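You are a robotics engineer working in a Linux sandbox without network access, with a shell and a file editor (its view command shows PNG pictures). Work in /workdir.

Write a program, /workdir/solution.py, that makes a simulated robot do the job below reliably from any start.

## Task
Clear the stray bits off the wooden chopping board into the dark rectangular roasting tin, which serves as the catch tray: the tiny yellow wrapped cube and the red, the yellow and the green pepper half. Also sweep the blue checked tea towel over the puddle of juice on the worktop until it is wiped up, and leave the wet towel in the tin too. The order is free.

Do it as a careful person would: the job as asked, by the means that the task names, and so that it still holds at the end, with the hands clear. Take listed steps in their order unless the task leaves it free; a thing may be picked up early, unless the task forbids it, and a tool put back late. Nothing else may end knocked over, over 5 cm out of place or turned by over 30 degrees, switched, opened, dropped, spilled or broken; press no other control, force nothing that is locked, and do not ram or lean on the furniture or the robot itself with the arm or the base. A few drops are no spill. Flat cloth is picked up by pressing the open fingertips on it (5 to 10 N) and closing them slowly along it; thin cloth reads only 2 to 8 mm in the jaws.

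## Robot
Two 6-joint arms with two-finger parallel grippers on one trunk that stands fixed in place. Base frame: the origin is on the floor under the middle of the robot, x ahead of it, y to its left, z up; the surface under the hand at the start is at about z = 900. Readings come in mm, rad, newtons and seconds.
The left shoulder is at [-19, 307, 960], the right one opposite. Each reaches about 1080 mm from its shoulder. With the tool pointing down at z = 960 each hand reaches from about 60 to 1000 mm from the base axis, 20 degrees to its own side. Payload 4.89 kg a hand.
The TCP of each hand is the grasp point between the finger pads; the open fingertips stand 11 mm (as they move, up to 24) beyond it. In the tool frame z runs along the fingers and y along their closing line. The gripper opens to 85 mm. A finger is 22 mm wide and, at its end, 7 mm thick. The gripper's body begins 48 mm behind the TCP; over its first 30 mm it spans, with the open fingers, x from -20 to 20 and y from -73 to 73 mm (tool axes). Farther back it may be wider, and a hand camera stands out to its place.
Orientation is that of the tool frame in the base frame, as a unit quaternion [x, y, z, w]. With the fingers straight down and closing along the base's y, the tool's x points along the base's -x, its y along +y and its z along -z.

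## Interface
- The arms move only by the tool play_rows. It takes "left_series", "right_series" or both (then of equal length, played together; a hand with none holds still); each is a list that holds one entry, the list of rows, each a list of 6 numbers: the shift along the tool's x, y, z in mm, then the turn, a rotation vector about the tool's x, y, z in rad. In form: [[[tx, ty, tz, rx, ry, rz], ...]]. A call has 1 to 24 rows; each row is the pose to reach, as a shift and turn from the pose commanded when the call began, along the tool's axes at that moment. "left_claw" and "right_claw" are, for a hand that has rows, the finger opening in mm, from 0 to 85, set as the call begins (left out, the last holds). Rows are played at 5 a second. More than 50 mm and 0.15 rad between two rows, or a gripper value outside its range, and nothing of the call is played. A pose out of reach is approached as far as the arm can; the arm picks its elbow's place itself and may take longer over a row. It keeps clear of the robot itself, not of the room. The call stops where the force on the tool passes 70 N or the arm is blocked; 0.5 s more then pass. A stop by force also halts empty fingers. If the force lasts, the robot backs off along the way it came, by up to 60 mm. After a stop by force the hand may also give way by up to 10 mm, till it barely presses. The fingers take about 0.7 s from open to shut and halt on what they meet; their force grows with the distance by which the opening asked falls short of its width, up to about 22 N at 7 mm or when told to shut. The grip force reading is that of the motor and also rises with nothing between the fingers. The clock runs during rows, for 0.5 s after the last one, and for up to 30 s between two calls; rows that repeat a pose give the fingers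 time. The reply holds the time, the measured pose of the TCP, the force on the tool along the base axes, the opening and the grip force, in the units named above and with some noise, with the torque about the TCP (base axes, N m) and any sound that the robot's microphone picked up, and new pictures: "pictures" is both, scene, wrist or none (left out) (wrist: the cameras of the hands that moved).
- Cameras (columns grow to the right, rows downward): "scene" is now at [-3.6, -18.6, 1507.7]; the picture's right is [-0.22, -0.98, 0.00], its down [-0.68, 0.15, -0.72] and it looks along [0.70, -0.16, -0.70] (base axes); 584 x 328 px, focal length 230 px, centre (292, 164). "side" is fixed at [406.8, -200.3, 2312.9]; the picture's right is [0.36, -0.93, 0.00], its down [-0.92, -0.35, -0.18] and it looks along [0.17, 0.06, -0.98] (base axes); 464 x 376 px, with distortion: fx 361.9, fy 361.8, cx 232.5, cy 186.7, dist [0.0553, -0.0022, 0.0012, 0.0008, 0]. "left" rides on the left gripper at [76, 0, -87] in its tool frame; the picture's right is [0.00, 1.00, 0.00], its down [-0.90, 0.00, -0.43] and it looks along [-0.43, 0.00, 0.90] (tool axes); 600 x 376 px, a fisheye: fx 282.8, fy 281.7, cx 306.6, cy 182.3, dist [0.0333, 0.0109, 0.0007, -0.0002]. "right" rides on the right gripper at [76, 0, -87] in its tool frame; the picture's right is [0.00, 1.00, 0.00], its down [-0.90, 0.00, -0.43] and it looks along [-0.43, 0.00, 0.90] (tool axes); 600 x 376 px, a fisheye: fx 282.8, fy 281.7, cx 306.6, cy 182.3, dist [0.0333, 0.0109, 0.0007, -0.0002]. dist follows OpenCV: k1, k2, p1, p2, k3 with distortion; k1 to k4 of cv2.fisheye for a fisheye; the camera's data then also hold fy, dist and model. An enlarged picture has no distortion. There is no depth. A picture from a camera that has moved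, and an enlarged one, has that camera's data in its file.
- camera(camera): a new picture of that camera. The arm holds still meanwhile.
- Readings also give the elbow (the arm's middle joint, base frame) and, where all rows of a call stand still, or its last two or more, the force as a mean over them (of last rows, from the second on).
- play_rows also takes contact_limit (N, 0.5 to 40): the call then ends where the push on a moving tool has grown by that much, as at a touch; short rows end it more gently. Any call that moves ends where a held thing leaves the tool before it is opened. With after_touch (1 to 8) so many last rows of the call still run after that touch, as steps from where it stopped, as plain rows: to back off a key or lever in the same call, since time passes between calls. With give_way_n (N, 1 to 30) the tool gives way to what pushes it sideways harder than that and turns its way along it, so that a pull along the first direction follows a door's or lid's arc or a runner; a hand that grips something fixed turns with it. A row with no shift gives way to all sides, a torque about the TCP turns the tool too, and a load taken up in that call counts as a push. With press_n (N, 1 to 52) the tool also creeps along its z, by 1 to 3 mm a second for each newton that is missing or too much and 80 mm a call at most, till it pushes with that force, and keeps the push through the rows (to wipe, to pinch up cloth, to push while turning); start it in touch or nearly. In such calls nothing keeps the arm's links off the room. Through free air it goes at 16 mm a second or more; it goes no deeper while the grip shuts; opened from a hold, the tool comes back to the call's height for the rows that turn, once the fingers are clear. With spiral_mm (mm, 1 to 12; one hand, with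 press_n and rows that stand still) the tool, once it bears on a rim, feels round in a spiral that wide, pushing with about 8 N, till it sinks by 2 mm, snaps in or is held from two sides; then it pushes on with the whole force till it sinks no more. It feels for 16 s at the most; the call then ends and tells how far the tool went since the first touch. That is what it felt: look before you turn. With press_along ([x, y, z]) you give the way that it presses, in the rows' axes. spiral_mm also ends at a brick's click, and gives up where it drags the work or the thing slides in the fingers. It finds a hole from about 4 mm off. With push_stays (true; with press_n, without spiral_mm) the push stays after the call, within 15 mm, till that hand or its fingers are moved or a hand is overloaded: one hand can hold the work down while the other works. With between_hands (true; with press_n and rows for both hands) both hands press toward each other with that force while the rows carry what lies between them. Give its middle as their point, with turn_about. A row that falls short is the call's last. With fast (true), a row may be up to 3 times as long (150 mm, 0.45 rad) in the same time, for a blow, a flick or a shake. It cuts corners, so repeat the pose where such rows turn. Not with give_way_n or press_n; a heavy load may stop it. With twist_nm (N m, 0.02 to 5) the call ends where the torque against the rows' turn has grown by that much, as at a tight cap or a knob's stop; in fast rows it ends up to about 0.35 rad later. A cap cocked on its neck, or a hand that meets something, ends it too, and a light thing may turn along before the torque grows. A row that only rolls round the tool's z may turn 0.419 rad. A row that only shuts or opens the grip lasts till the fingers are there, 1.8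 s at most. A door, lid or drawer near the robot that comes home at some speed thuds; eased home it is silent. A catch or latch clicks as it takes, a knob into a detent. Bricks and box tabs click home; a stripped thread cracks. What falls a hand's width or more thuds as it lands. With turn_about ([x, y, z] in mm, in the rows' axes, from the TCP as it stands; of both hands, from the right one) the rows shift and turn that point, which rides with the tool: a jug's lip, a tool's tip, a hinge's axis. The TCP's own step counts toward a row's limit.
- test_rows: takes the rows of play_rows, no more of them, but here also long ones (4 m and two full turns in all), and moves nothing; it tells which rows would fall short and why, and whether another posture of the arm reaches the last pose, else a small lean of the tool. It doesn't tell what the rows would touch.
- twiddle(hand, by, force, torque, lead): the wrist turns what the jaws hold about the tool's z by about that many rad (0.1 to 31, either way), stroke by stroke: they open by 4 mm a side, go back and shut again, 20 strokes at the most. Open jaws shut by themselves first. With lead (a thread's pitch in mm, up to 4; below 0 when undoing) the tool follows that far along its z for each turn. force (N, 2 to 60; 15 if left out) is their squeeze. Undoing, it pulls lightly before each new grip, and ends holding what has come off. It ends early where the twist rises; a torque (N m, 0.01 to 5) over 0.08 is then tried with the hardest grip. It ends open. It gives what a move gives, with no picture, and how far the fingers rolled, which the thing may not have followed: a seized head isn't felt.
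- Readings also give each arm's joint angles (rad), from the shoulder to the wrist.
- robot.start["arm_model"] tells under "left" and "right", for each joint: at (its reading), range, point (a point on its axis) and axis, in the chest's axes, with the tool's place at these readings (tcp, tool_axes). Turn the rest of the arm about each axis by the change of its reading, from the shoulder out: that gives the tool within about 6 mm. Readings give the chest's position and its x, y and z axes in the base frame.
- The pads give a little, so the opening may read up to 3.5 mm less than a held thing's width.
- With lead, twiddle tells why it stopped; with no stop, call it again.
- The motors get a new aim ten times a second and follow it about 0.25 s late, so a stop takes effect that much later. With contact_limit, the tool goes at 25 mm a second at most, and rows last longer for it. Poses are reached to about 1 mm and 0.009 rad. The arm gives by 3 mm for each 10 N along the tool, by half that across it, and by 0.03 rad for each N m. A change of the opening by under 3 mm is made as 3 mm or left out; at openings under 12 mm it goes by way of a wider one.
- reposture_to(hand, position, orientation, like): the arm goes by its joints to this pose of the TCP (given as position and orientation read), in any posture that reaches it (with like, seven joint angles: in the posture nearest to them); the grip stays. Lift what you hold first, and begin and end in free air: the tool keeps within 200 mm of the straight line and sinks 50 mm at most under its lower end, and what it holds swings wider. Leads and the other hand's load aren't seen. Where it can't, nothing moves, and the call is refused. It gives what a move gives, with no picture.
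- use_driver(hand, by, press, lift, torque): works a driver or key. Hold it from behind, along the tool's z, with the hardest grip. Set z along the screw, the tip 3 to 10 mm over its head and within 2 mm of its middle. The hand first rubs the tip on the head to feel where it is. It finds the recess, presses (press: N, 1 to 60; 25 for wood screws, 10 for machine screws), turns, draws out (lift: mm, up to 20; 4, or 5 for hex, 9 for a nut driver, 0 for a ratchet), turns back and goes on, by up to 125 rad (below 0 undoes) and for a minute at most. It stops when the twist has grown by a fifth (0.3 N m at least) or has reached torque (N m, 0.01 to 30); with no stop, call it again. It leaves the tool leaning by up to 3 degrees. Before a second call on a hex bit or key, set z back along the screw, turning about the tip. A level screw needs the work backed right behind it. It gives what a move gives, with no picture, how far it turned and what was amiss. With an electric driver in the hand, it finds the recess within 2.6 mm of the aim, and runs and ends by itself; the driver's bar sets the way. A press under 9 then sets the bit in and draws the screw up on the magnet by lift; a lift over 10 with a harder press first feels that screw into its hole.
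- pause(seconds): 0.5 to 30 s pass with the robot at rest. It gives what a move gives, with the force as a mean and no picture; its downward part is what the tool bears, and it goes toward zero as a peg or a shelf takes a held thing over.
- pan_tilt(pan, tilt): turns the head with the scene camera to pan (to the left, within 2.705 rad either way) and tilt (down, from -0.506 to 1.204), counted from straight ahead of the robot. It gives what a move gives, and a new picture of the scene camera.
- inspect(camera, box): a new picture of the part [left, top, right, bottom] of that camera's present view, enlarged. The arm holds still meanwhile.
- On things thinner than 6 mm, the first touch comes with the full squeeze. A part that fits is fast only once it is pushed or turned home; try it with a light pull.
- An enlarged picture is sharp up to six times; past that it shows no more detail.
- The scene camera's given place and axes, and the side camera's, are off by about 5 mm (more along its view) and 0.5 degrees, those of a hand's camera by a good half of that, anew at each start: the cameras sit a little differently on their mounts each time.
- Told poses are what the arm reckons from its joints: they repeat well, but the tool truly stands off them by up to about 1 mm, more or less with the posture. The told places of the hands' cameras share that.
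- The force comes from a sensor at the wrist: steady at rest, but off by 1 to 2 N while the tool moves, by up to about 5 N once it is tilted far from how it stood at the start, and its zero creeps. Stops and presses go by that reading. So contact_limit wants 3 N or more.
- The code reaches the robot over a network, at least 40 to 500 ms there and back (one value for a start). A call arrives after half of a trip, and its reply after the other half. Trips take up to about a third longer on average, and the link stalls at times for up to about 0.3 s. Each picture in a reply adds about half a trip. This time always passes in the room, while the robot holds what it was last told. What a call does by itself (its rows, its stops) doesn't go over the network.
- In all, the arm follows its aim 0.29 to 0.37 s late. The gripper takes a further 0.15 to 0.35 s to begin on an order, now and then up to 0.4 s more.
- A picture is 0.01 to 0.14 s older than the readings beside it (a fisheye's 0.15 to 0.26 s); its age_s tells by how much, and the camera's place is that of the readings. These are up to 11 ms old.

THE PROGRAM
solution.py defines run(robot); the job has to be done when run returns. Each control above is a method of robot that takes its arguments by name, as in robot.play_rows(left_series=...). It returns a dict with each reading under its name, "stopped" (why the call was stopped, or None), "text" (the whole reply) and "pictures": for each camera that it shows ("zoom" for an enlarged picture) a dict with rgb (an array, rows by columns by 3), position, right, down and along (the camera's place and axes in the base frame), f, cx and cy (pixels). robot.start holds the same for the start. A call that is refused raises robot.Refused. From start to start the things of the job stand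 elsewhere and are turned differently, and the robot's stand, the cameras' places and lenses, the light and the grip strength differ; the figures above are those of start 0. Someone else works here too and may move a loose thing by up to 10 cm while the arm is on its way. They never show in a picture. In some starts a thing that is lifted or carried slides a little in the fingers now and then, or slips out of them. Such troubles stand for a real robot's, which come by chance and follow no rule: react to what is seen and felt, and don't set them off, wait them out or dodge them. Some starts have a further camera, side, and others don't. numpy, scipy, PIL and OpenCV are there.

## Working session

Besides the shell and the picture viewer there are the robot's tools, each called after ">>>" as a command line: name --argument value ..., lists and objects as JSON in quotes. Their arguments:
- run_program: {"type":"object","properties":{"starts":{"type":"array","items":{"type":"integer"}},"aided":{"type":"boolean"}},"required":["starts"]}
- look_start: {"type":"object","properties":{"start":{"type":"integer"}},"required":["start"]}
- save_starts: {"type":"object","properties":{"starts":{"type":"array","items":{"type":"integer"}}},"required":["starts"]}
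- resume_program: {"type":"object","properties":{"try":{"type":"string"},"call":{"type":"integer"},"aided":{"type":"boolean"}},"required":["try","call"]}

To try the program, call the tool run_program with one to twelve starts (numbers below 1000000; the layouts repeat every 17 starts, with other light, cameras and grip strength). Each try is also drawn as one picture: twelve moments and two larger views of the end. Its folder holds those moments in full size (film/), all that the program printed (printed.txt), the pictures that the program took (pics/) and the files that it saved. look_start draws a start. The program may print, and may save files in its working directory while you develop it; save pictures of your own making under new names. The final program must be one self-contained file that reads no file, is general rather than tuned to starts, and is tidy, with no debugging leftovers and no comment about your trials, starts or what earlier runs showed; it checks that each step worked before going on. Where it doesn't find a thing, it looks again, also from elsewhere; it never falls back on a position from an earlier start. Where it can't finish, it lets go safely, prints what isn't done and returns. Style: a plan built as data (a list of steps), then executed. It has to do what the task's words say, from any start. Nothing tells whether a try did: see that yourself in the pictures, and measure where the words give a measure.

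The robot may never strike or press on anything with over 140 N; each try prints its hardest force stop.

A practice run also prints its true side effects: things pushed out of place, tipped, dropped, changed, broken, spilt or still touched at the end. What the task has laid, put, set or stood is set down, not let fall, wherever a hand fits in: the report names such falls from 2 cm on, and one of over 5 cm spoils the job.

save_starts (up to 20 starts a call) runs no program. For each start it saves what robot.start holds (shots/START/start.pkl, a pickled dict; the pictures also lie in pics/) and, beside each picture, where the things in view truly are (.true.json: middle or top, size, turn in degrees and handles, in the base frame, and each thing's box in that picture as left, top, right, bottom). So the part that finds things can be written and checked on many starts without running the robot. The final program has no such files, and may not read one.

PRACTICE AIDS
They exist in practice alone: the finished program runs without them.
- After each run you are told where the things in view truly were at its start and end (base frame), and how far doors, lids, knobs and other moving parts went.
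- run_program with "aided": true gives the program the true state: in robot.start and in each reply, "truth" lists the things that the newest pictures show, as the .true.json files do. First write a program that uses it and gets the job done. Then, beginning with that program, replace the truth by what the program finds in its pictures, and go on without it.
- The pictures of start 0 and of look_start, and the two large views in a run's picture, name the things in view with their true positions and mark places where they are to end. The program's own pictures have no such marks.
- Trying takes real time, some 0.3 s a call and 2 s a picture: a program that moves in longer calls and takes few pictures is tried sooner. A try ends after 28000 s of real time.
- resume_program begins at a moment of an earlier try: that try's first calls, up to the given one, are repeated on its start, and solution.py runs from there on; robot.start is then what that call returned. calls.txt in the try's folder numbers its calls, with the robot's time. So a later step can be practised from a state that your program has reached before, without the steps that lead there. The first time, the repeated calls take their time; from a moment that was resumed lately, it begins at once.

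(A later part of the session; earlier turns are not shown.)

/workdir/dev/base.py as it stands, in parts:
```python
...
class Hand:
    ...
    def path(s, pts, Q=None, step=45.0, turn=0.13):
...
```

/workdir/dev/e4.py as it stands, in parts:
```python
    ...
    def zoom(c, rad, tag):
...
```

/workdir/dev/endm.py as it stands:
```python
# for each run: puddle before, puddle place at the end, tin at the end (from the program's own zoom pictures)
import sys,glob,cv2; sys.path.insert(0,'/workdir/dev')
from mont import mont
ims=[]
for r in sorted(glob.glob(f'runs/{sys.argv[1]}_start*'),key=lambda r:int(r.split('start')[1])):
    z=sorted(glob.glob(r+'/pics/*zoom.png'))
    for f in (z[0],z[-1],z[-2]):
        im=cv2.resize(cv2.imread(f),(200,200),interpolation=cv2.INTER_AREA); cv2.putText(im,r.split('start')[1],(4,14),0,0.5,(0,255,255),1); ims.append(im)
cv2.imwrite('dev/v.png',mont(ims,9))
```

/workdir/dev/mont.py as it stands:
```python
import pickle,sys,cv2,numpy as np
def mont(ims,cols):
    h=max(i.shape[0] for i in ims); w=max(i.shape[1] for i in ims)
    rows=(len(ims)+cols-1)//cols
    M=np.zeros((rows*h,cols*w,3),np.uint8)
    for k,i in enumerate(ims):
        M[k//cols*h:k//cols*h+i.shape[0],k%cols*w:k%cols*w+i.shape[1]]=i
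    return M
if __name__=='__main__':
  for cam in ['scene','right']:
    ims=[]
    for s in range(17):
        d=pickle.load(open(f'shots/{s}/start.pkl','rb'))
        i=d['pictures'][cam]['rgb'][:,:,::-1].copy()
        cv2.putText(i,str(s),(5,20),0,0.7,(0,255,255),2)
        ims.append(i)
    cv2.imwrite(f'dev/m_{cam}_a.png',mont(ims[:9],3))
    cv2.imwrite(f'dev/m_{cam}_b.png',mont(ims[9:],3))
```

>>> run_program --starts '[56,57,58,59,60,61,62,63,64,65,66,67]'

```text
start 56: the program ran to its end; ended at 296 s after 137 calls; force stops 0; side effects: none; picture: runs/016_start56/film.png
truly, at the start (base frame, mm): green pepper half middle [767.0, -295.0, 936.0], turned -148.0 degrees; roasting tin middle [390.0, -250.0, 932.0], turned -90.0 degrees; red pepper half middle [621.0, -319.0, 934.0], turned 145.0 degrees; yellow pepper half middle [681.0, -179.0, 933.0], turned -90.0 degrees; stock cube middle [630.0, -485.0, 923.0], turned 109.0 degrees; tea towel middle [690.0, -682.0, 903.0], its own corners [[853.0, -802.0, 901.0], [851.0, -797.0, 903.0], [844.0, -798.0, 904.0], [839.0, -798.0, 906.0]], 26% lying open; spring onion middle [380.0, 148.0, 904.0], turned -90.0 degrees; spring onion middle [452.0, 197.0, 904.0], turned -90.0 degrees; spring onion middle [425.0, 264.0, 905.0], turned -90.0 degrees; oil bowl middle [717.0, -444.0, 937.0], turned -90.0 degrees; sea bream middle [712.0, -52.0, 920.0]; sea bream middle [725.0, 40.0, 919.0]; chopping board middle [698.0, -300.0, 909.0], turned -78.0 degrees
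truly, at the end (base frame, mm): green pepper half middle [345.0, -172.0, 922.0], turned -167.0 degrees; roasting tin middle [395.0, -252.0, 932.0], turned -88.0 degrees; red pepper half middle [339.0, -339.0, 920.0], turned 153.0 degrees; yellow pepper half middle [424.0, -168.0, 919.0], turned -91.0 degrees; stock cube middle [434.0, -340.0, 909.0], turned -178.0 degrees; tea towel middle [391.0, -265.0, 937.0], its own corners [[501.0, -257.0, 905.0], [386.0, -205.0, 911.0], [440.0, -234.0, 906.0], [462.0, -216.0, 907.0]], 11% lying open; spring onion middle [425.0, 264.0, 905.0], turned -90.0 degrees; teaspoon middle [410.0, 450.0, 907.0], turned -82.0 degrees; spring onion middle [452.0, 197.0, 904.0], turned -90.0 degrees; spring onion middle [380.0, 148.0, 904.0], turned -90.0 degrees; pastry brush middle [490.0, 470.0, 906.0], turned -75.0 degrees
truly, parts that move: kitchen scale tare button slides from 0 (shut) to 2 (open) mm: -0 at the start, -0 to -0 on the way, -0 at the end; right middle cupboard door turns from 0 (shut) to 108 (open) degrees: 0 at the start, 0 to 0 on the way, 0 at the end; top pan unit pan drawer slides from 0 (shut) to 475 (open) mm: 0 at the start, 0 to 0 on the way, 0 at the end
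The job is done.

start 57: the program ran to its end; ended at 321 s after 136 calls; force stops 0; side effects: none; picture: runs/016_start57/film.png
truly, at the start (base frame, mm): green pepper half middle [767.0, -295.0, 936.0], turned -148.0 degrees; roasting tin middle [390.0, -250.0, 932.0], turned -90.0 degrees; red pepper half middle [638.0, -280.0, 934.0], turned 95.0 degrees; yellow pepper half middle [596.0, -188.0, 933.0], turned -89.0 degrees; stock cube middle [639.0, -354.0, 923.0], turned -45.0 degrees; tea towel middle [690.0, -682.0, 903.0], its own corners [[853.0, -802.0, 901.0], [851.0, -797.0, 903.0], [844.0, -798.0, 904.0], [840.0, -797.0, 906.0]], 26% lying open; spring onion middle [380.0, 148.0, 904.0], turned -90.0 degrees; spring onion middle [452.0, 197.0, 904.0], turned -90.0 degrees; spring onion middle [425.0, 264.0, 905.0], turned -90.0 degrees; sea bream middle [712.0, -52.0, 920.0]; oil bowl middle [717.0, -444.0, 937.0], turned -90.0 degrees; sea bream middle [725.0, 40.0, 919.0]; chopping board middle [698.0, -300.0, 909.0], turned -78.0 degrees
truly, at the end (base frame, mm): green pepper half middle [339.0, -172.0, 922.0], turned -166.0 degrees; roasting tin middle [394.0, -252.0, 932.0], turned -89.0 degrees; red pepper half middle [351.0, -346.0, 920.0], turned 10.0 degrees; yellow pepper half middle [432.0, -169.0, 919.0], turned -87.0 degrees; stock cube middle [434.0, -341.0, 909.0], turned 2.0 degrees; tea towel middle [394.0, -256.0, 936.0], its own corners [[507.0, -268.0, 905.0], [458.0, -174.0, 931.0], [449.0, -174.0, 938.0], [456.0, -185.0, 946.0]], 11% lying open; spring onion middle [425.0, 264.0, 905.0], turned -90.0 degrees; teaspoon middle [410.0, 450.0, 907.0], turned -82.0 degrees; spring onion middle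 [452.0, 197.0, 904.0], turned -90.0 degrees; spring onion middle [380.0, 148.0, 904.0], turned -90.0 degrees; pastry brush middle [490.0, 470.0, 906.0], turned -75.0 degrees
truly, parts that move: kitchen scale tare button slides from 0 (shut) to 2 (open) mm: -0 at the start, -0 to -0 on the way, -0 at the end; right middle cupboard door turns from 0 (shut) to 108 (open) degrees: 0 at the start, 0 to 0 on the way, 0 at the end; top pan unit pan drawer slides from 0 (shut) to 475 (open) mm: 0 at the start, 0 to 0 on the way, 0 at the end
The job is done.

start 58: the program ran to its end; ended at 312 s after 137 calls; force stops 0; side effects: none; picture: runs/016_start58/film.png
truly, at the start (base frame, mm): green pepper half middle [767.0, -295.0, 936.0], turned -148.0 degrees; roasting tin middle [390.0, -250.0, 932.0], turned -90.0 degrees; red pepper half middle [627.0, -335.0, 934.0], turned -122.0 degrees; yellow pepper half middle [651.0, -200.0, 933.0], turned 116.0 degrees; stock cube middle [636.0, -458.0, 923.0], turned -168.0 degrees; tea towel middle [690.0, -682.0, 903.0], its own corners [[853.0, -802.0, 901.0], [851.0, -797.0, 903.0], [844.0, -798.0, 904.0], [840.0, -797.0, 906.0]], 26% lying open; spring onion middle [380.0, 148.0, 904.0], turned -90.0 degrees; spring onion middle [452.0, 197.0, 904.0], turned -90.0 degrees; chopping board middle [698.0, -300.0, 909.0], turned -78.0 degrees; oil bowl middle [717.0, -444.0, 937.0], turned -90.0 degrees; spring onion middle [425.0, 264.0, 905.0], turned -90.0 degrees
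truly, at the end (base frame, mm): green pepper half middle [340.0, -172.0, 922.0], turned -167.0 degrees; roasting tin middle [395.0, -252.0, 932.0], turned -88.0 degrees; red pepper half middle [344.0, -338.0, 920.0], turned -110.0 degrees; yellow pepper half middle [428.0, -167.0, 919.0], turned -155.0 degrees; stock cube middle [436.0, -340.0, 909.0], turned -177.0 degrees; tea towel middle [385.0, -266.0, 937.0], its own corners [[497.0, -317.0, 905.0], [365.0, -231.0, 906.0], [447.0, -243.0, 905.0], [484.0, -240.0, 908.0]], 12% lying open; spring onion middle [425.0, 264.0, 905.0], turned -90.0 degrees; teaspoon middle [410.0, 450.0, 907.0], turned -82.0 degrees; spring onion middle [452.0, 197.0, 904.0], turned -90.0 degrees; spring onion middle [380.0, 148.0, 904.0], turned -90.0 degrees; pastry brush middle [490.0, 470.0, 906.0], turned -75.0 degrees
truly, parts that move: kitchen scale tare button slides from 0 (shut) to 2 (open) mm: -0 at the start, -0 to -0 on the way, -0 at the end; right middle cupboard door turns from 0 (shut) to 108 (open) degrees: 0 at the start, 0 to 0 on the way, 0 at the end; top pan unit pan drawer slides from 0 (shut) to 475 (open) mm: 0 at the start, 0 to 0 on the way, 0 at the end
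The job is done.

start 59: the program ran to its end; ended at 324 s after 145 calls; force stops 0; side effects: none; picture: runs/016_start59/film.png
truly, at the start (base frame, mm): green pepper half middle [817.0, -395.0, 936.0], turned -148.0 degrees; roasting tin middle [436.0, -349.0, 932.0], turned -90.0 degrees; red pepper half middle [690.0, -431.0, 934.0], turned -149.0 degrees; yellow pepper half middle [776.0, -284.0, 933.0], turned 176.0 degrees; stock cube middle [665.0, -343.0, 923.0], turned -127.0 degrees; tea towel middle [740.0, -782.0, 903.0], its own corners [[903.0, -902.0, 901.0], [901.0, -897.0, 903.0], [894.0, -898.0, 904.0], [889.0, -898.0, 906.0]], 26% lying open; spring onion middle [430.0, 48.0, 904.0], turned -90.0 degrees; spring onion middle [502.0, 97.0, 904.0], turned -90.0 degrees; spring onion middle [475.0, 164.0, 905.0], turned -90.0 degrees
truly, at the end (base frame, mm): green pepper half middle [448.0, -344.0, 922.0], turned -172.0 degrees; roasting tin middle [436.0, -349.0, 932.0], turned -90.0 degrees; red pepper half middle [441.0, -252.0, 920.0], turned -113.0 degrees; yellow pepper half middle [367.0, -303.0, 919.0], turned -92.0 degrees; stock cube middle [459.0, -433.0, 909.0], turned -179.0 degrees; tea towel middle [408.0, -344.0, 940.0], its own corners [[402.0, -286.0, 905.0], [401.0, -283.0, 905.0], [437.0, -275.0, 905.0], [427.0, -282.0, 915.0]], 12% lying open; teaspoon middle [460.0, 350.0, 907.0], turned -82.0 degrees; pastry brush middle [540.0, 370.0, 906.0], turned -75.0 degrees; spring onion middle [475.0, 164.0, 905.0], turned -90.0 degrees
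truly, parts that move: kitchen scale tare button slides from 0 (shut) to 2 (open) mm: -0 at the start, -0 to -0 on the way, -0 at the end; right middle cupboard door turns from 0 (shut) to 108 (open) degrees: 0 at the start, 0 to 0 on the way, 0 at the end; top pan unit pan drawer slides from 0 (shut) to 475 (open) mm: 0 at the start, 0 to 0 on the way, 0 at the end
The job is done.

start 60: the program ran to its end; ended at 347 s after 143 calls; force stops 0; side effects: none; picture: runs/016_start60/film.png
truly, at the start (base frame, mm): green pepper half middle [767.0, -295.0, 936.0], turned -148.0 degrees; roasting tin middle [390.0, -250.0, 932.0], turned -90.0 degrees; red pepper half middle [609.0, -315.0, 934.0], turned -171.0 degrees; yellow pepper half middle [681.0, -179.0, 933.0], turned -90.0 degrees; stock cube middle [677.0, -244.0, 923.0], turned -1.0 degrees; tea towel middle [690.0, -682.0, 903.0], its own corners [[853.0, -802.0, 901.0], [851.0, -797.0, 903.0], [844.0, -798.0, 904.0], [840.0, -797.0, 906.0]], 26% lying open; spring onion middle [380.0, 148.0, 904.0], turned -90.0 degrees; oil bowl middle [717.0, -444.0, 937.0], turned -90.0 degrees; spring onion middle [452.0, 197.0, 904.0], turned -90.0 degrees; chopping board middle [698.0, -300.0, 909.0], turned -78.0 degrees; spring onion middle [425.0, 264.0, 905.0], turned -90.0 degrees
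truly, at the end (base frame, mm): green pepper half middle [319.0, -164.0, 922.0], turned -90.0 degrees; roasting tin middle [395.0, -252.0, 932.0], turned -88.0 degrees; red pepper half middle [424.0, -167.0, 920.0], turned -169.0 degrees; yellow pepper half middle [351.0, -343.0, 919.0], turned -86.0 degrees; stock cube middle [431.0, -340.0, 909.0], turned 91.0 degrees; tea towel middle [391.0, -255.0, 933.0], its own corners [[411.0, -185.0, 905.0], [407.0, -183.0, 906.0], [410.0, -187.0, 906.0], [406.0, -201.0, 913.0]], 11% lying open; spring onion middle [425.0, 264.0, 905.0], turned -90.0 degrees; teaspoon middle [410.0, 450.0, 907.0], turned -82.0 degrees; spring onion middle [452.0, 197.0, 904.0], turned -90.0 degrees; spring onion middle [380.0, 148.0, 904.0], turned -90.0 degrees; pastry brush middle [490.0, 470.0, 906.0], turned -75.0 degrees
truly, parts that move: kitchen scale tare button slides from 0 (shut) to 2 (open) mm: -0 at the start, -0 to -0 on the way, -0 at the end; right middle cupboard door turns from 0 (shut) to 108 (open) degrees: 0 at the start, 0 to 0 on the way, 0 at the end; top pan unit pan drawer slides from 0 (shut) to 475 (open) mm: 0 at the start, 0 to 0 on the way, 0 at the end
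The job is done.

start 61: the program ran to its end; ended at 337 s after 139 calls; force stops 0; side effects: none; picture: runs/016_start61/film.png
truly, at the start (base frame, mm): green pepper half middle [767.0, -245.0, 936.0], turned -148.0 degrees; roasting tin middle [369.0, -293.0, 932.0], turned -89.0 degrees; red pepper half middle [626.0, -223.0, 934.0], turned -46.0 degrees; yellow pepper half middle [681.0, -129.0, 933.0], turned -90.0 degrees; stock cube middle [620.0, -358.0, 923.0], turned -131.0 degrees; tea towel middle [690.0, -632.0, 903.0], its own corners [[853.0, -752.0, 901.0], [851.0, -747.0, 903.0], [844.0, -748.0, 904.0], [839.0, -748.0, 906.0]], 26% lying open; spring onion middle [380.0, 198.0, 904.0], turned -90.0 degrees; spring onion middle [452.0, 247.0, 904.0], turned -90.0 degrees; spring onion middle [425.0, 314.0, 905.0], turned -90.0 degrees
truly, at the end (base frame, mm): green pepper half middle [332.0, -223.0, 922.0], turned -163.0 degrees; roasting tin middle [391.0, -301.0, 932.0], turned -85.0 degrees; red pepper half middle [342.0, -393.0, 920.0], turned -112.0 degrees; yellow pepper half middle [422.0, -215.0, 919.0], turned -85.0 degrees; stock cube middle [434.0, -386.0, 909.0], turned -173.0 degrees; tea towel middle [394.0, -316.0, 934.0], its own corners [[500.0, -416.0, 905.0], [391.0, -282.0, 910.0], [408.0, -268.0, 922.0], [433.0, -266.0, 920.0]], 12% lying open; spring onion middle [425.0, 314.0, 905.0], turned -90.0 degrees; spring onion middle [452.0, 247.0, 904.0], turned -90.0 degrees; spring onion middle [380.0, 198.0, 904.0], turned -90.0 degrees; teaspoon middle [410.0, 500.0, 907.0], turned -82.0 degrees
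truly, parts that move: kitchen scale tare button slides from 0 (shut) to 2 (open) mm: -0 at the start, -0 to -0 on the way, -0 at the end; right middle cupboard door turns from 0 (shut) to 108 (open) degrees: 0 at the start, 0 to 0 on the way, 0 at the end; top pan unit pan drawer slides from 0 (shut) to 475 (open) mm: 0 at the start, 0 to 0 on the way, 0 at the end
The job is done.

start 62: the program ran to its end; ended at 403 s after 156 calls; force stops 0; side effects: none; picture: runs/016_start62/film.png
truly, at the start (base frame, mm): green pepper half middle [767.0, -295.0, 936.0], turned -148.0 degrees; roasting tin middle [374.0, -229.0, 932.0], turned -86.0 degrees; red pepper half middle [640.0, -333.0, 934.0], turned -10.0 degrees; yellow pepper half middle [681.0, -179.0, 933.0], turned -90.0 degrees; stock cube middle [630.0, -410.0, 923.0], turned -90.0 degrees; tea towel middle [690.0, -682.0, 903.0], its own corners [[853.0, -802.0, 901.0], [851.0, -797.0, 903.0], [844.0, -798.0, 904.0], [840.0, -797.0, 906.0]], 26% lying open; spring onion middle [380.0, 148.0, 904.0], turned -90.0 degrees; spring onion middle [452.0, 197.0, 904.0], turned -90.0 degrees; spring onion middle [425.0, 264.0, 905.0], turned -90.0 degrees; oil bowl middle [717.0, -444.0, 937.0], turned -90.0 degrees; sea bream middle [712.0, -52.0, 920.0]; sea bream middle [725.0, 40.0, 919.0]; chopping board middle [698.0, -300.0, 909.0], turned -78.0 degrees; baking dish middle [745.0, -4.0, 931.0], turned -82.0 degrees
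truly, at the end (base frame, mm): green pepper half middle [319.0, -158.0, 922.0], turned -165.0 degrees; roasting tin middle [383.0, -232.0, 932.0], turned -83.0 degrees; red pepper half middle [348.0, -333.0, 920.0], turned 74.0 degrees; yellow pepper half middle [406.0, -146.0, 919.0], turned -86.0 degrees; stock cube middle [430.0, -317.0, 909.0], turned -82.0 degrees; tea towel middle [381.0, -240.0, 937.0], its own corners [[493.0, -224.0, 905.0], [404.0, -200.0, 906.0], [404.0, -165.0, 930.0], [429.0, -152.0, 919.0]], 10% lying open; spring onion middle [425.0, 264.0, 905.0], turned -90.0 degrees; teaspoon middle [410.0, 450.0, 907.0], turned -82.0 degrees; spring onion middle [452.0, 197.0, 904.0], turned -90.0 degrees; spring onion middle [380.0, 148.0, 904.0], turned -90.0 degrees; pastry brush middle [490.0, 470.0, 906.0], turned -75.0 degrees
truly, parts that move: kitchen scale tare button slides from 0 (shut) to 2 (open) mm: -0 at the start, -0 to -0 on the way, -0 at the end; right middle cupboard door turns from 0 (shut) to 108 (open) degrees: 0 at the start, 0 to 0 on the way, 0 at the end; top pan unit pan drawer slides from 0 (shut) to 475 (open) mm: 0 at the start, 0 to 0 on the way, 0 at the end
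The job is done.

start 63: the program ran to its end; ended at 390 s after 166 calls; force stops 0; side effects: none; picture: runs/016_start63/film.png
truly, at the start (base frame, mm): green pepper half middle [767.0, -295.0, 936.0], turned -148.0 degrees; roasting tin middle [390.0, -250.0, 932.0], turned -90.0 degrees; red pepper half middle [614.0, -265.0, 934.0], turned -90.0 degrees; yellow pepper half middle [703.0, -186.0, 933.0], turned -88.0 degrees; stock cube middle [669.0, -339.0, 923.0], turned -27.0 degrees; tea towel middle [690.0, -682.0, 903.0], its own corners [[853.0, -802.0, 901.0], [851.0, -797.0, 903.0], [844.0, -798.0, 904.0], [839.0, -798.0, 906.0]], 26% lying open; spring onion middle [380.0, 148.0, 904.0], turned -90.0 degrees; spring onion middle [452.0, 197.0, 904.0], turned -90.0 degrees; spring onion middle [425.0, 264.0, 905.0], turned -90.0 degrees; oil bowl middle [717.0, -444.0, 937.0], turned -90.0 degrees; chopping board middle [698.0, -300.0, 909.0], turned -78.0 degrees; sea bream middle [725.0, 40.0, 919.0]; sea bream middle [712.0, -52.0, 920.0]
truly, at the end (base frame, mm): green pepper half middle [338.0, -173.0, 922.0], turned -164.0 degrees; roasting tin middle [395.0, -252.0, 932.0], turned -88.0 degrees; red pepper half middle [343.0, -340.0, 920.0], turned -111.0 degrees; yellow pepper half middle [432.0, -169.0, 919.0], turned -86.0 degrees; stock cube middle [434.0, -343.0, 909.0], turned -88.0 degrees; tea towel middle [388.0, -269.0, 937.0], its own corners [[511.0, -336.0, 905.0], [448.0, -222.0, 932.0], [437.0, -212.0, 934.0], [431.0, -201.0, 936.0]], 10% lying open; spring onion middle [425.0, 264.0, 905.0], turned -90.0 degrees; teaspoon middle [410.0, 450.0, 907.0], turned -82.0 degrees; spring onion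 middle [452.0, 197.0, 904.0], turned -90.0 degrees; spring onion middle [380.0, 148.0, 904.0], turned -90.0 degrees; pastry brush middle [490.0, 470.0, 906.0], turned -75.0 degrees
truly, parts that move: kitchen scale tare button slides from 0 (shut) to 2 (open) mm: -0 at the start, -0 to -0 on the way, -0 at the end; right middle cupboard door turns from 0 (shut) to 108 (open) degrees: 0 at the start, 0 to 0 on the way, 0 at the end; top pan unit pan drawer slides from 0 (shut) to 475 (open) mm: 0 at the start, 0 to 0 on the way, 0 at the end
The job is done.

start 64: the program ran to its end; ended at 332 s after 156 calls; force stops 0; side effects: none; picture: runs/016_start64/film.png
truly, at the start (base frame, mm): green pepper half middle [817.0, -395.0, 936.0], turned -148.0 degrees; roasting tin middle [413.0, -293.0, 932.0], turned 87.0 degrees; red pepper half middle [687.0, -377.0, 934.0], turned -96.0 degrees; yellow pepper half middle [752.0, -281.0, 933.0], turned 91.0 degrees; stock cube middle [658.0, -467.0, 923.0], turned -22.0 degrees; tea towel middle [740.0, -782.0, 903.0], its own corners [[903.0, -902.0, 901.0], [901.0, -897.0, 903.0], [894.0, -898.0, 904.0], [890.0, -897.0, 906.0]], 26% lying open; spring onion middle [430.0, 48.0, 904.0], turned -90.0 degrees; spring onion middle [502.0, 97.0, 904.0], turned -90.0 degrees; spring onion middle [475.0, 164.0, 905.0], turned -90.0 degrees; sea bream middle [775.0, -60.0, 919.0]; sea bream middle [762.0, -152.0, 920.0]; baking dish middle [795.0, -104.0, 931.0], turned -82.0 degrees; teaspoon middle [460.0, 350.0, 907.0], turned -82.0 degrees; oil bowl middle [767.0, -544.0, 937.0], turned -90.0 degrees
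truly, at the end (base frame, mm): green pepper half middle [365.0, -208.0, 922.0], turned -171.0 degrees; roasting tin middle [413.0, -293.0, 932.0], turned 86.0 degrees; red pepper half middle [354.0, -374.0, 920.0], turned -115.0 degrees; yellow pepper half middle [453.0, -213.0, 919.0], turned 87.0 degrees; stock cube middle [445.0, -386.0, 909.0], turned -4.0 degrees; tea towel middle [412.0, -311.0, 935.0], its own corners [[513.0, -429.0, 905.0], [456.0, -234.0, 905.0], [462.0, -245.0, 906.0], [462.0, -241.0, 906.0]], 13% lying open; teaspoon middle [460.0, 350.0, 907.0], turned -82.0 degrees; pastry brush middle [540.0, 370.0, 906.0], turned -75.0 degrees; spring onion middle [475.0, 164.0, 905.0], turned -90.0 degrees
truly, parts that move: kitchen scale tare button slides from 0 (shut) to 2 (open) mm: -0 at the start, -0 to -0 on the way, -0 at the end; right middle cupboard door turns from 0 (shut) to 108 (open) degrees: 0 at the start, 0 to 0 on the way, 0 at the end; top pan unit pan drawer slides from 0 (shut) to 475 (open) mm: 0 at the start, 0 to 0 on the way, 0 at the end
The job is done.

start 65: the program ran to its end; ended at 336 s after 141 calls; force stops 0; side effects: none; picture: runs/016_start65/film.png
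truly, at the start (base frame, mm): green pepper half middle [772.0, -252.0, 936.0], turned 87.0 degrees; roasting tin middle [390.0, -250.0, 932.0], turned -90.0 degrees; red pepper half middle [590.0, -205.0, 934.0], turned 170.0 degrees; yellow pepper half middle [679.0, -233.0, 933.0], turned -5.0 degrees; stock cube middle [632.0, -477.0, 923.0], turned 53.0 degrees; tea towel middle [690.0, -682.0, 903.0], its own corners [[853.0, -802.0, 901.0], [851.0, -797.0, 903.0], [844.0, -798.0, 904.0], [840.0, -797.0, 906.0]], 26% lying open; spring onion middle [380.0, 148.0, 904.0], turned -90.0 degrees; spring onion middle [452.0, 197.0, 904.0], turned -90.0 degrees; spring onion middle [425.0, 264.0, 905.0], turned -90.0 degrees; chopping board middle [698.0, -300.0, 909.0], turned -78.0 degrees; oil bowl middle [717.0, -444.0, 937.0], turned -90.0 degrees; sea bream middle [712.0, -52.0, 920.0]; sea bream middle [725.0, 40.0, 919.0]
truly, at the end (base frame, mm): green pepper half middle [341.0, -165.0, 922.0], turned 112.0 degrees; roasting tin middle [395.0, -252.0, 932.0], turned -88.0 degrees; red pepper half middle [341.0, -337.0, 920.0], turned 151.0 degrees; yellow pepper half middle [422.0, -167.0, 919.0], turned 63.0 degrees; stock cube middle [437.0, -346.0, 909.0], turned 4.0 degrees; tea towel middle [386.0, -268.0, 932.0], its own corners [[508.0, -353.0, 905.0], [414.0, -147.0, 926.0], [415.0, -149.0, 928.0], [407.0, -151.0, 932.0]], 11% lying open; spring onion middle [425.0, 264.0, 905.0], turned -90.0 degrees; teaspoon middle [410.0, 450.0, 907.0], turned -82.0 degrees; spring onion middle [452.0, 197.0, 904.0], turned -90.0 degrees; spring onion middle [380.0, 148.0, 904.0], turned -90.0 degrees; pastry brush middle [490.0, 470.0, 906.0], turned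 -75.0 degrees
truly, parts that move: kitchen scale tare button slides from 0 (shut) to 2 (open) mm: -0 at the start, -0 to -0 on the way, -0 at the end; right middle cupboard door turns from 0 (shut) to 108 (open) degrees: 0 at the start, 0 to 0 on the way, 0 at the end; top pan unit pan drawer slides from 0 (shut) to 475 (open) mm: 0 at the start, 0 to 0 on the way, 0 at the end
The job is done.

start 66: the program ran to its end; ended at 314 s after 153 calls; force stops 0; side effects: none; picture: runs/016_start66/film.png
truly, at the start (base frame, mm): green pepper half middle [767.0, -295.0, 936.0], turned -148.0 degrees; roasting tin middle [390.0, -250.0, 932.0], turned -90.0 degrees; red pepper half middle [601.0, -264.0, 934.0], turned 93.0 degrees; yellow pepper half middle [681.0, -179.0, 933.0], turned -90.0 degrees; stock cube middle [648.0, -372.0, 923.0], turned 171.0 degrees; tea towel middle [690.0, -682.0, 903.0], its own corners [[853.0, -802.0, 901.0], [851.0, -797.0, 903.0], [844.0, -798.0, 904.0], [840.0, -797.0, 906.0]], 26% lying open; spring onion middle [380.0, 148.0, 904.0], turned -90.0 degrees; oil bowl middle [717.0, -444.0, 937.0], turned -90.0 degrees; spring onion middle [452.0, 197.0, 904.0], turned -90.0 degrees; spring onion middle [425.0, 264.0, 905.0], turned -90.0 degrees; chopping board middle [698.0, -300.0, 909.0], turned -78.0 degrees; wrapped cucumber middle [876.0, -409.0, 937.0], turned -158.0 degrees
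truly, at the end (base frame, mm): green pepper half middle [338.0, -170.0, 922.0], turned 179.0 degrees; roasting tin middle [395.0, -252.0, 932.0], turned -88.0 degrees; red pepper half middle [350.0, -348.0, 920.0], turned 69.0 degrees; yellow pepper half middle [425.0, -168.0, 919.0], turned -92.0 degrees; stock cube middle [434.0, -340.0, 909.0], turned -178.0 degrees; tea towel middle [389.0, -258.0, 940.0], its own corners [[506.0, -314.0, 905.0], [448.0, -173.0, 915.0], [414.0, -147.0, 918.0], [415.0, -148.0, 923.0]], 11% lying open; spring onion middle [425.0, 264.0, 905.0], turned -90.0 degrees; teaspoon middle [410.0, 450.0, 907.0], turned -82.0 degrees; spring onion middle [452.0, 197.0, 904.0], turned -90.0 degrees; spring onion middle [380.0, 148.0, 904.0], turned -90.0 degrees; pastry brush middle [490.0, 470.0, 906.0], turned -75.0 degrees
truly, parts that move: kitchen scale tare button slides from 0 (shut) to 2 (open) mm: -0 at the start, -0 to -0 on the way, -0 at the end; right middle cupboard door turns from 0 (shut) to 108 (open) degrees: 0 at the start, 0 to 0 on the way, 0 at the end; top pan unit pan drawer slides from 0 (shut) to 475 (open) mm: 0 at the start, 0 to 0 on the way, 0 at the end
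The job is done.

start 67: the program ran to its end; ended at 290 s after 141 calls; force stops 0; side effects: none; picture: runs/016_start67/film.png
truly, at the start (base frame, mm): green pepper half middle [817.0, -295.0, 936.0], turned -148.0 degrees; roasting tin middle [436.0, -250.0, 932.0], turned -90.0 degrees; red pepper half middle [665.0, -300.0, 934.0], turned -57.0 degrees; yellow pepper half middle [649.0, -190.0, 933.0], turned 82.0 degrees; stock cube middle [686.0, -479.0, 923.0], turned -5.0 degrees; tea towel middle [740.0, -682.0, 903.0], its own corners [[903.0, -802.0, 901.0], [901.0, -797.0, 903.0], [894.0, -798.0, 904.0], [889.0, -798.0, 906.0]], 26% lying open; spring onion middle [430.0, 148.0, 904.0], turned -90.0 degrees; spring onion middle [502.0, 197.0, 904.0], turned -90.0 degrees; spring onion middle [475.0, 264.0, 905.0], turned -90.0 degrees; sea bream middle [775.0, 40.0, 919.0]; sea bream middle [762.0, -52.0, 920.0]; baking dish middle [795.0, -4.0, 931.0], turned -82.0 degrees; oil bowl middle [767.0, -445.0, 937.0], turned -90.0 degrees
truly, at the end (base frame, mm): green pepper half middle [387.0, -168.0, 922.0], turned -172.0 degrees; roasting tin middle [436.0, -250.0, 932.0], turned -90.0 degrees; red pepper half middle [384.0, -335.0, 920.0], turned -113.0 degrees; yellow pepper half middle [470.0, -169.0, 919.0], turned 91.0 degrees; stock cube middle [473.0, -341.0, 909.0], turned 0.0 degrees; tea towel middle [433.0, -263.0, 935.0], its own corners [[536.0, -313.0, 905.0], [461.0, -137.0, 935.0], [465.0, -137.0, 936.0], [462.0, -137.0, 938.0]], 12% lying open; spring onion middle [475.0, 264.0, 905.0], turned -90.0 degrees; teaspoon middle [460.0, 450.0, 907.0], turned -82.0 degrees; spring onion middle [502.0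, 197.0, 904.0], turned -90.0 degrees; spring onion middle [430.0, 148.0, 904.0], turned -90.0 degrees; pastry brush middle [540.0, 470.0, 906.0], turned -75.0 degrees
truly, parts that move: kitchen scale tare button slides from 0 (shut) to 2 (open) mm: -0 at the start, -0 to -0 on the way, -0 at the end; right middle cupboard door turns from 0 (shut) to 108 (open) degrees: 0 at the start, 0 to 0 on the way, 0 at the end; top pan unit pan drawer slides from 0 (shut) to 475 (open) mm: 0 at the start, 0 to 0 on the way, 0 at the end
The job is done.
```

```bash
cd /workdir && python dev/endm.py 016 && for s in 56 57 58 59 60 61 62 63 64 65 66 67; do echo "$s: $(cat runs/016_start$s/printed.txt | tr '\n' ' ')"; done; ls runs/016_start63; head -50 runs/016_start63/calls.txt | cut -c1-220
```

```text
56: The job is done. 
57: The job is done. 
58: The job is done. 
59: The job is done. 
60: The job is done. 
61: The job is done. 
62: The job is done. 
63: The job is done. 
64: The job is done. 
65: The job is done. 
66: The job is done. 
67: The job is done. 
calls.txt
film
film.png
pics
printed.txt
solution.py
1 2.9 s play_rows
2 5.5 s play_rows
3 5.9 s camera
4 10.5 s play_rows
5 10.9 s inspect
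6 14.7 s play_rows
7 15.1 s inspect
8 18.9 s play_rows
9 19.3 s inspect
10 23.3 s play_rows
11 23.7 s inspect
12 28.3 s play_rows
13 28.6 s inspect
14 30.9 s pan_tilt
15 31.5 s camera
16 35.4 s play_rows
17 35.8 s inspect
18 38.7 s play_rows
19 39.1 s inspect
20 42.5 s play_rows
21 42.9 s inspect
22 44.5 s play_rows
23 49.8 s play_rows
24 51.4 s play_rows
25 53.0 s play_rows
26 54.9 s play_rows
27 56.7 s play_rows
28 58.5 s play_rows
29 59.6 s play_rows
30 61.6 s play_rows
31 64.0 s play_rows
32 67.0 s play_rows
33 67.4 s inspect
34 71.3 s play_rows
35 71.8 s inspect
36 73.4 s play_rows
37 78.7 s play_rows
38 80.4 s play_rows
39 82.0 s play_rows
40 83.6 s play_rows
41 85.4 s play_rows
42 87.2 s play_rows
43 88.9 s play_rows
44 91.5 s play_rows
45 94.9 s play_rows
46 95.3 s camera
47 102.0 s play_rows
48 104.3 s play_rows
49 106.9 s play_rows
50 110.1 s play_rows
```

View /workdir/dev/v.png

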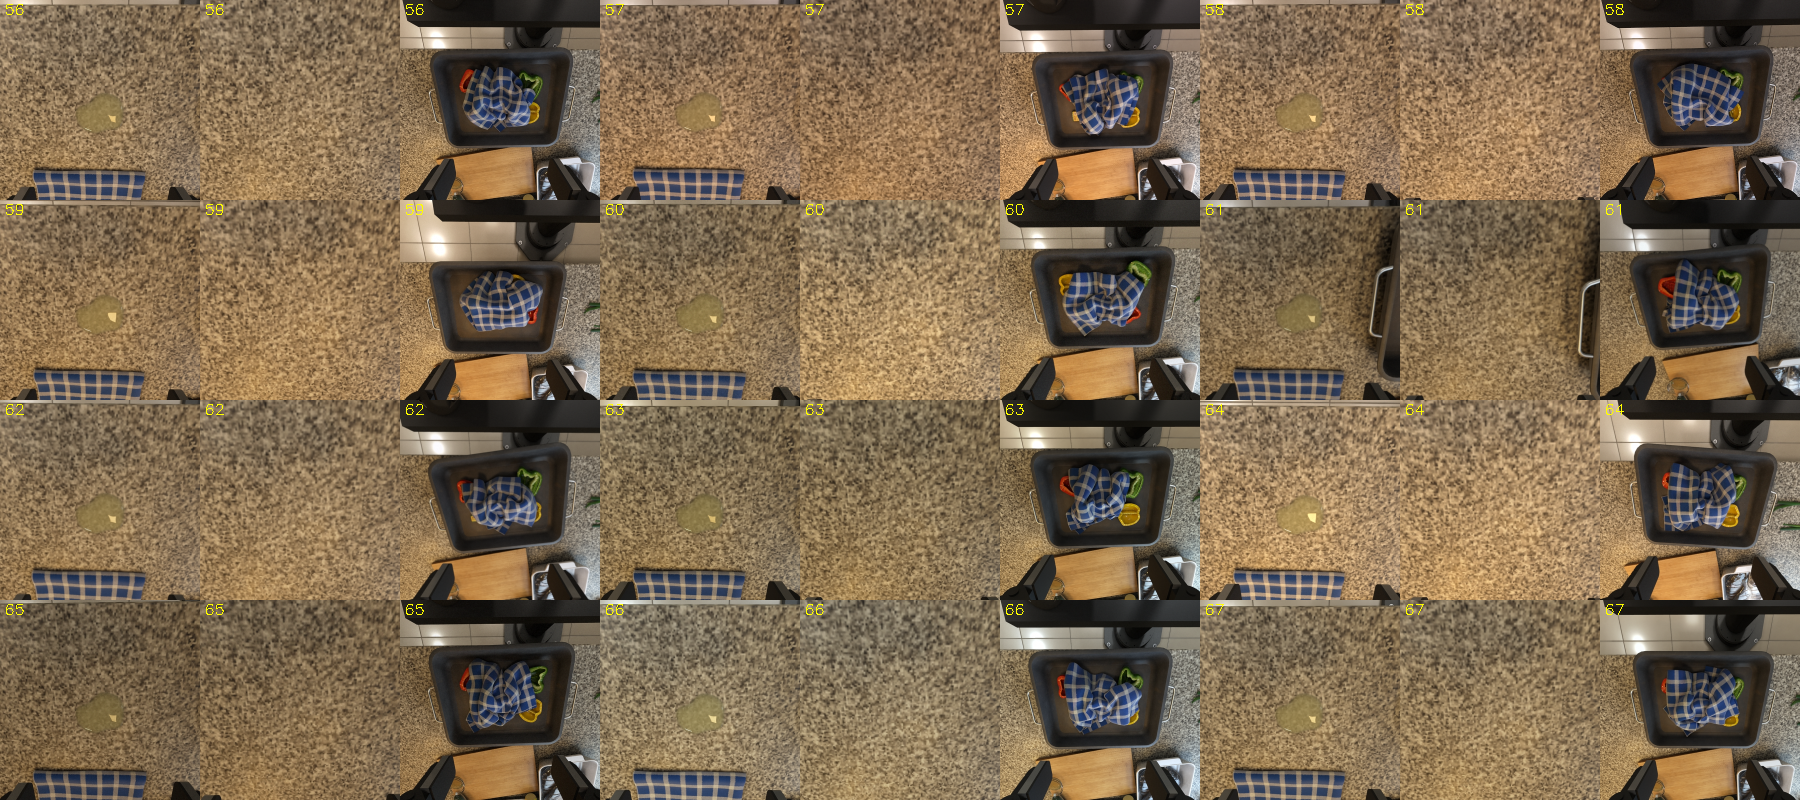

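```bash
cd /workdir && for s in 56 57 58 59 60 61 62 63 64 65 66 67; do echo -n "$s: "; awk '{c=substr($4,1,1); if($4=="play_rows")c="."; if($4=="pan_tilt")c="T"; printf "%s",c}' runs/016_start$s/calls.txt; echo; done; ls runs/016_start63/pics | head -80 | tr '\n' ' '; cat dev/mont.py
```

```text
56: ..c.i.i.i.i.iTc.i.i.i..........c....i.i.i..........c....i.i.i.........c....i.i.i.........c....i.i.i.i.i.c........c..........i.c......i.i.
57: ..c.i.i.i.i.iTc.i.i.i.........c....i.i.i..........c....i.i.i.........c....i.i.i.........c....i.i.i.i.i.c........c..........i.c......i.i.
58: ..c.c.i.i.i.i.iTc.i.i.i..........c....i.i.i..........c....i.i.i.........c....i.i.i.........c....i.i.i.i.c........c..........i.c......i.i.
59: ..c.i.i.i.i.iTc.i.i.i..........c.c....i.i.i..........c.c....i.i.i.........c.c....i.i.i.........c.c....i.i.i.i.i.c........c..........i.c......i.i.
60: ..c.c.i.i.i.i.iTc.i.i.i..........c....i.i.i..........c....i.i.i..........c....i.i.i.........c...i.....i.i.i.i.c........c..........i.c......i.i.
61: ..c.i.i.i.i.iTc.i.i.i.i..........c....i.i.i..........c....i.i.i..........c....i.i.i.........c....i.i.i.i.i.c........c.........i.c......i.i.
62: ..c.c.i.i.i.i.iTc.i.i.i...............i.i..........c....i.i.i..........c....i.i.i..........c....i.i.i.........c....i.i.i.i.c........c..........i.c......i.i.
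63: ..c.i.i.i.i.iTc.i.i.i...........i.i..........c....i.i.i..........c....i.i.i.........c....i.i.i...........i.i.........c....i.i.i..i.i.c........c..........i.c......i.i.
64: ..c.i.i.i.i.iTc.i.i.i..........c....i.i.i..........c....i.i.i.............i.i.i..........c....i.i.i.........c....i.i.i.i.i.c........c..........i.c......i.i.
65: ..c.c.i.i.i.i.iTc.i.i.i.i..........c....i.i.i..........c....i.i.i.i.........c....i.i.i.........c....i.i.i.i.c........c..........i.c......i.i.
66: ..c.c.i.i.i.i.iTc.i.i.i..........c....i.i.i..........c....i.i.i..........c....i.i.i...........i.i..........c....i.i.i.i.c........c..........i.c......i.i.
67: ..c.i.i.i.i.iTc.i.i.i.i..........c....i.i.i..........c....i.i.i..........c....i..i.i.........c....i.i.i.i.i.c........c..........i.c......i.i.
000_left.json 000_left.png 000_right.json 000_right.png 000_scene.json 000_scene.png 000_side.json 000_side.png 004_right.json 004_right.png 007_zoom.json 007_zoom.png 009_zoom.json 009_zoom.png 012_zoom.json 012_zoom.png 014_zoom.json 014_zoom.png 017_zoom.json 017_zoom.png 018_scene.json 018_scene.png 019_scene.json 019_scene.png 021_zoom.json 021_zoom.png 024_zoom.json 024_zoom.png 026_zoom.json 026_zoom.png 043_zoom.json 043_zoom.png 045_zoom.json 045_zoom.png 060_scene.json 060_scene.png 067_zoom.json 067_zoom.png 069_zoom.json 069_zoom.png 072_zoom.json 072_zoom.png 086_scene.json 086_scene.png 092_zoom.json 092_zoom.png 095_zoom.json 095_zoom.png 097_zoom.json 097_zoom.png 109_scene.json 109_scene.png 115_zoom.json 115_zoom.png 117_zoom.json 117_zoom.png 120_zoom.json 120_zoom.png 134_zoom.json 134_zoom.png 136_zoom.json 136_zoom.png 148_scene.json 148_scene.png 154_zoom.json 154_zoom.png 156_zoom.json 156_zoom.png 158_zoom.json 158_zoom.png 162_zoom.json 162_zoom.png 164_zoom.json 164_zoom.png 166_right.json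 166_right.png 176_scene.json 176_scene.png 188_zoom.json 188_zoom.png import pickle,sys,cv2,numpy as np
def mont(ims,cols):
    h=max(i.shape[0] for i in ims); w=max(i.shape[1] for i in ims)
    rows=(len(ims)+cols-1)//cols
    M=np.zeros((rows*h,cols*w,3),np.uint8)
    for k,i in enumerate(ims):
        M[k//cols*h:k//cols*h+i.shape[0],k%cols*w:k%cols*w+i.shape[1]]=i
    return M
if __name__=='__main__':
  for cam in ['scene','right']:
    ims=[]
    for s in range(17):
        d=pickle.load(open(f'shots/{s}/start.pkl','rb'))
        i=d['pictures'][cam]['rgb'][:,:,::-1].copy()
        cv2.putText(i,str(s),(5,20),0,0.7,(0,255,255),2)
        ims.append(i)
    cv2.imwrite(f'dev/m_{cam}_a.png',mont(ims[:9],3))
    cv2.imwrite(f'dev/m_{cam}_b.png',mont(ims[9:],3))
```

```bash
cd /workdir && cat > dev/zm.py <<'EOF'
# zm.py RUN start:first-last ... : zoom pictures of tries in order (index among the zooms)
import sys,glob,cv2,os; sys.path.insert(0,'/workdir/dev')
from mont import mont
ims=[]; cols=int(sys.argv[2])
for spec in sys.argv[3:]:
    s,r=spec.split(':'); z=sorted(glob.glob(f'runs/{sys.argv[1]}_start{s}/pics/*zoom.png'))
    for part in r.split(','):
        a,_,b=part.partition('-')
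        for k in range(int(a),int(b or a)+1):
            im=cv2.resize(cv2.imread(z[k]),(260,260),interpolation=cv2.INTER_AREA)
            cv2.putText(im,f'{s}:{k} #{os.path.basename(z[k])[:3]}',(4,16),0,0.55,(0,255,255),2); ims.append(im)
cv2.imwrite('dev/v.png',mont(ims,cols))
EOF
python dev/zm.py 016 7 62:6-12 63:6-10,18-19 63:20-22 64:12-15 64:16-18 66:15-18 66:19-20 60:15-19
```

```text
(no output)
```

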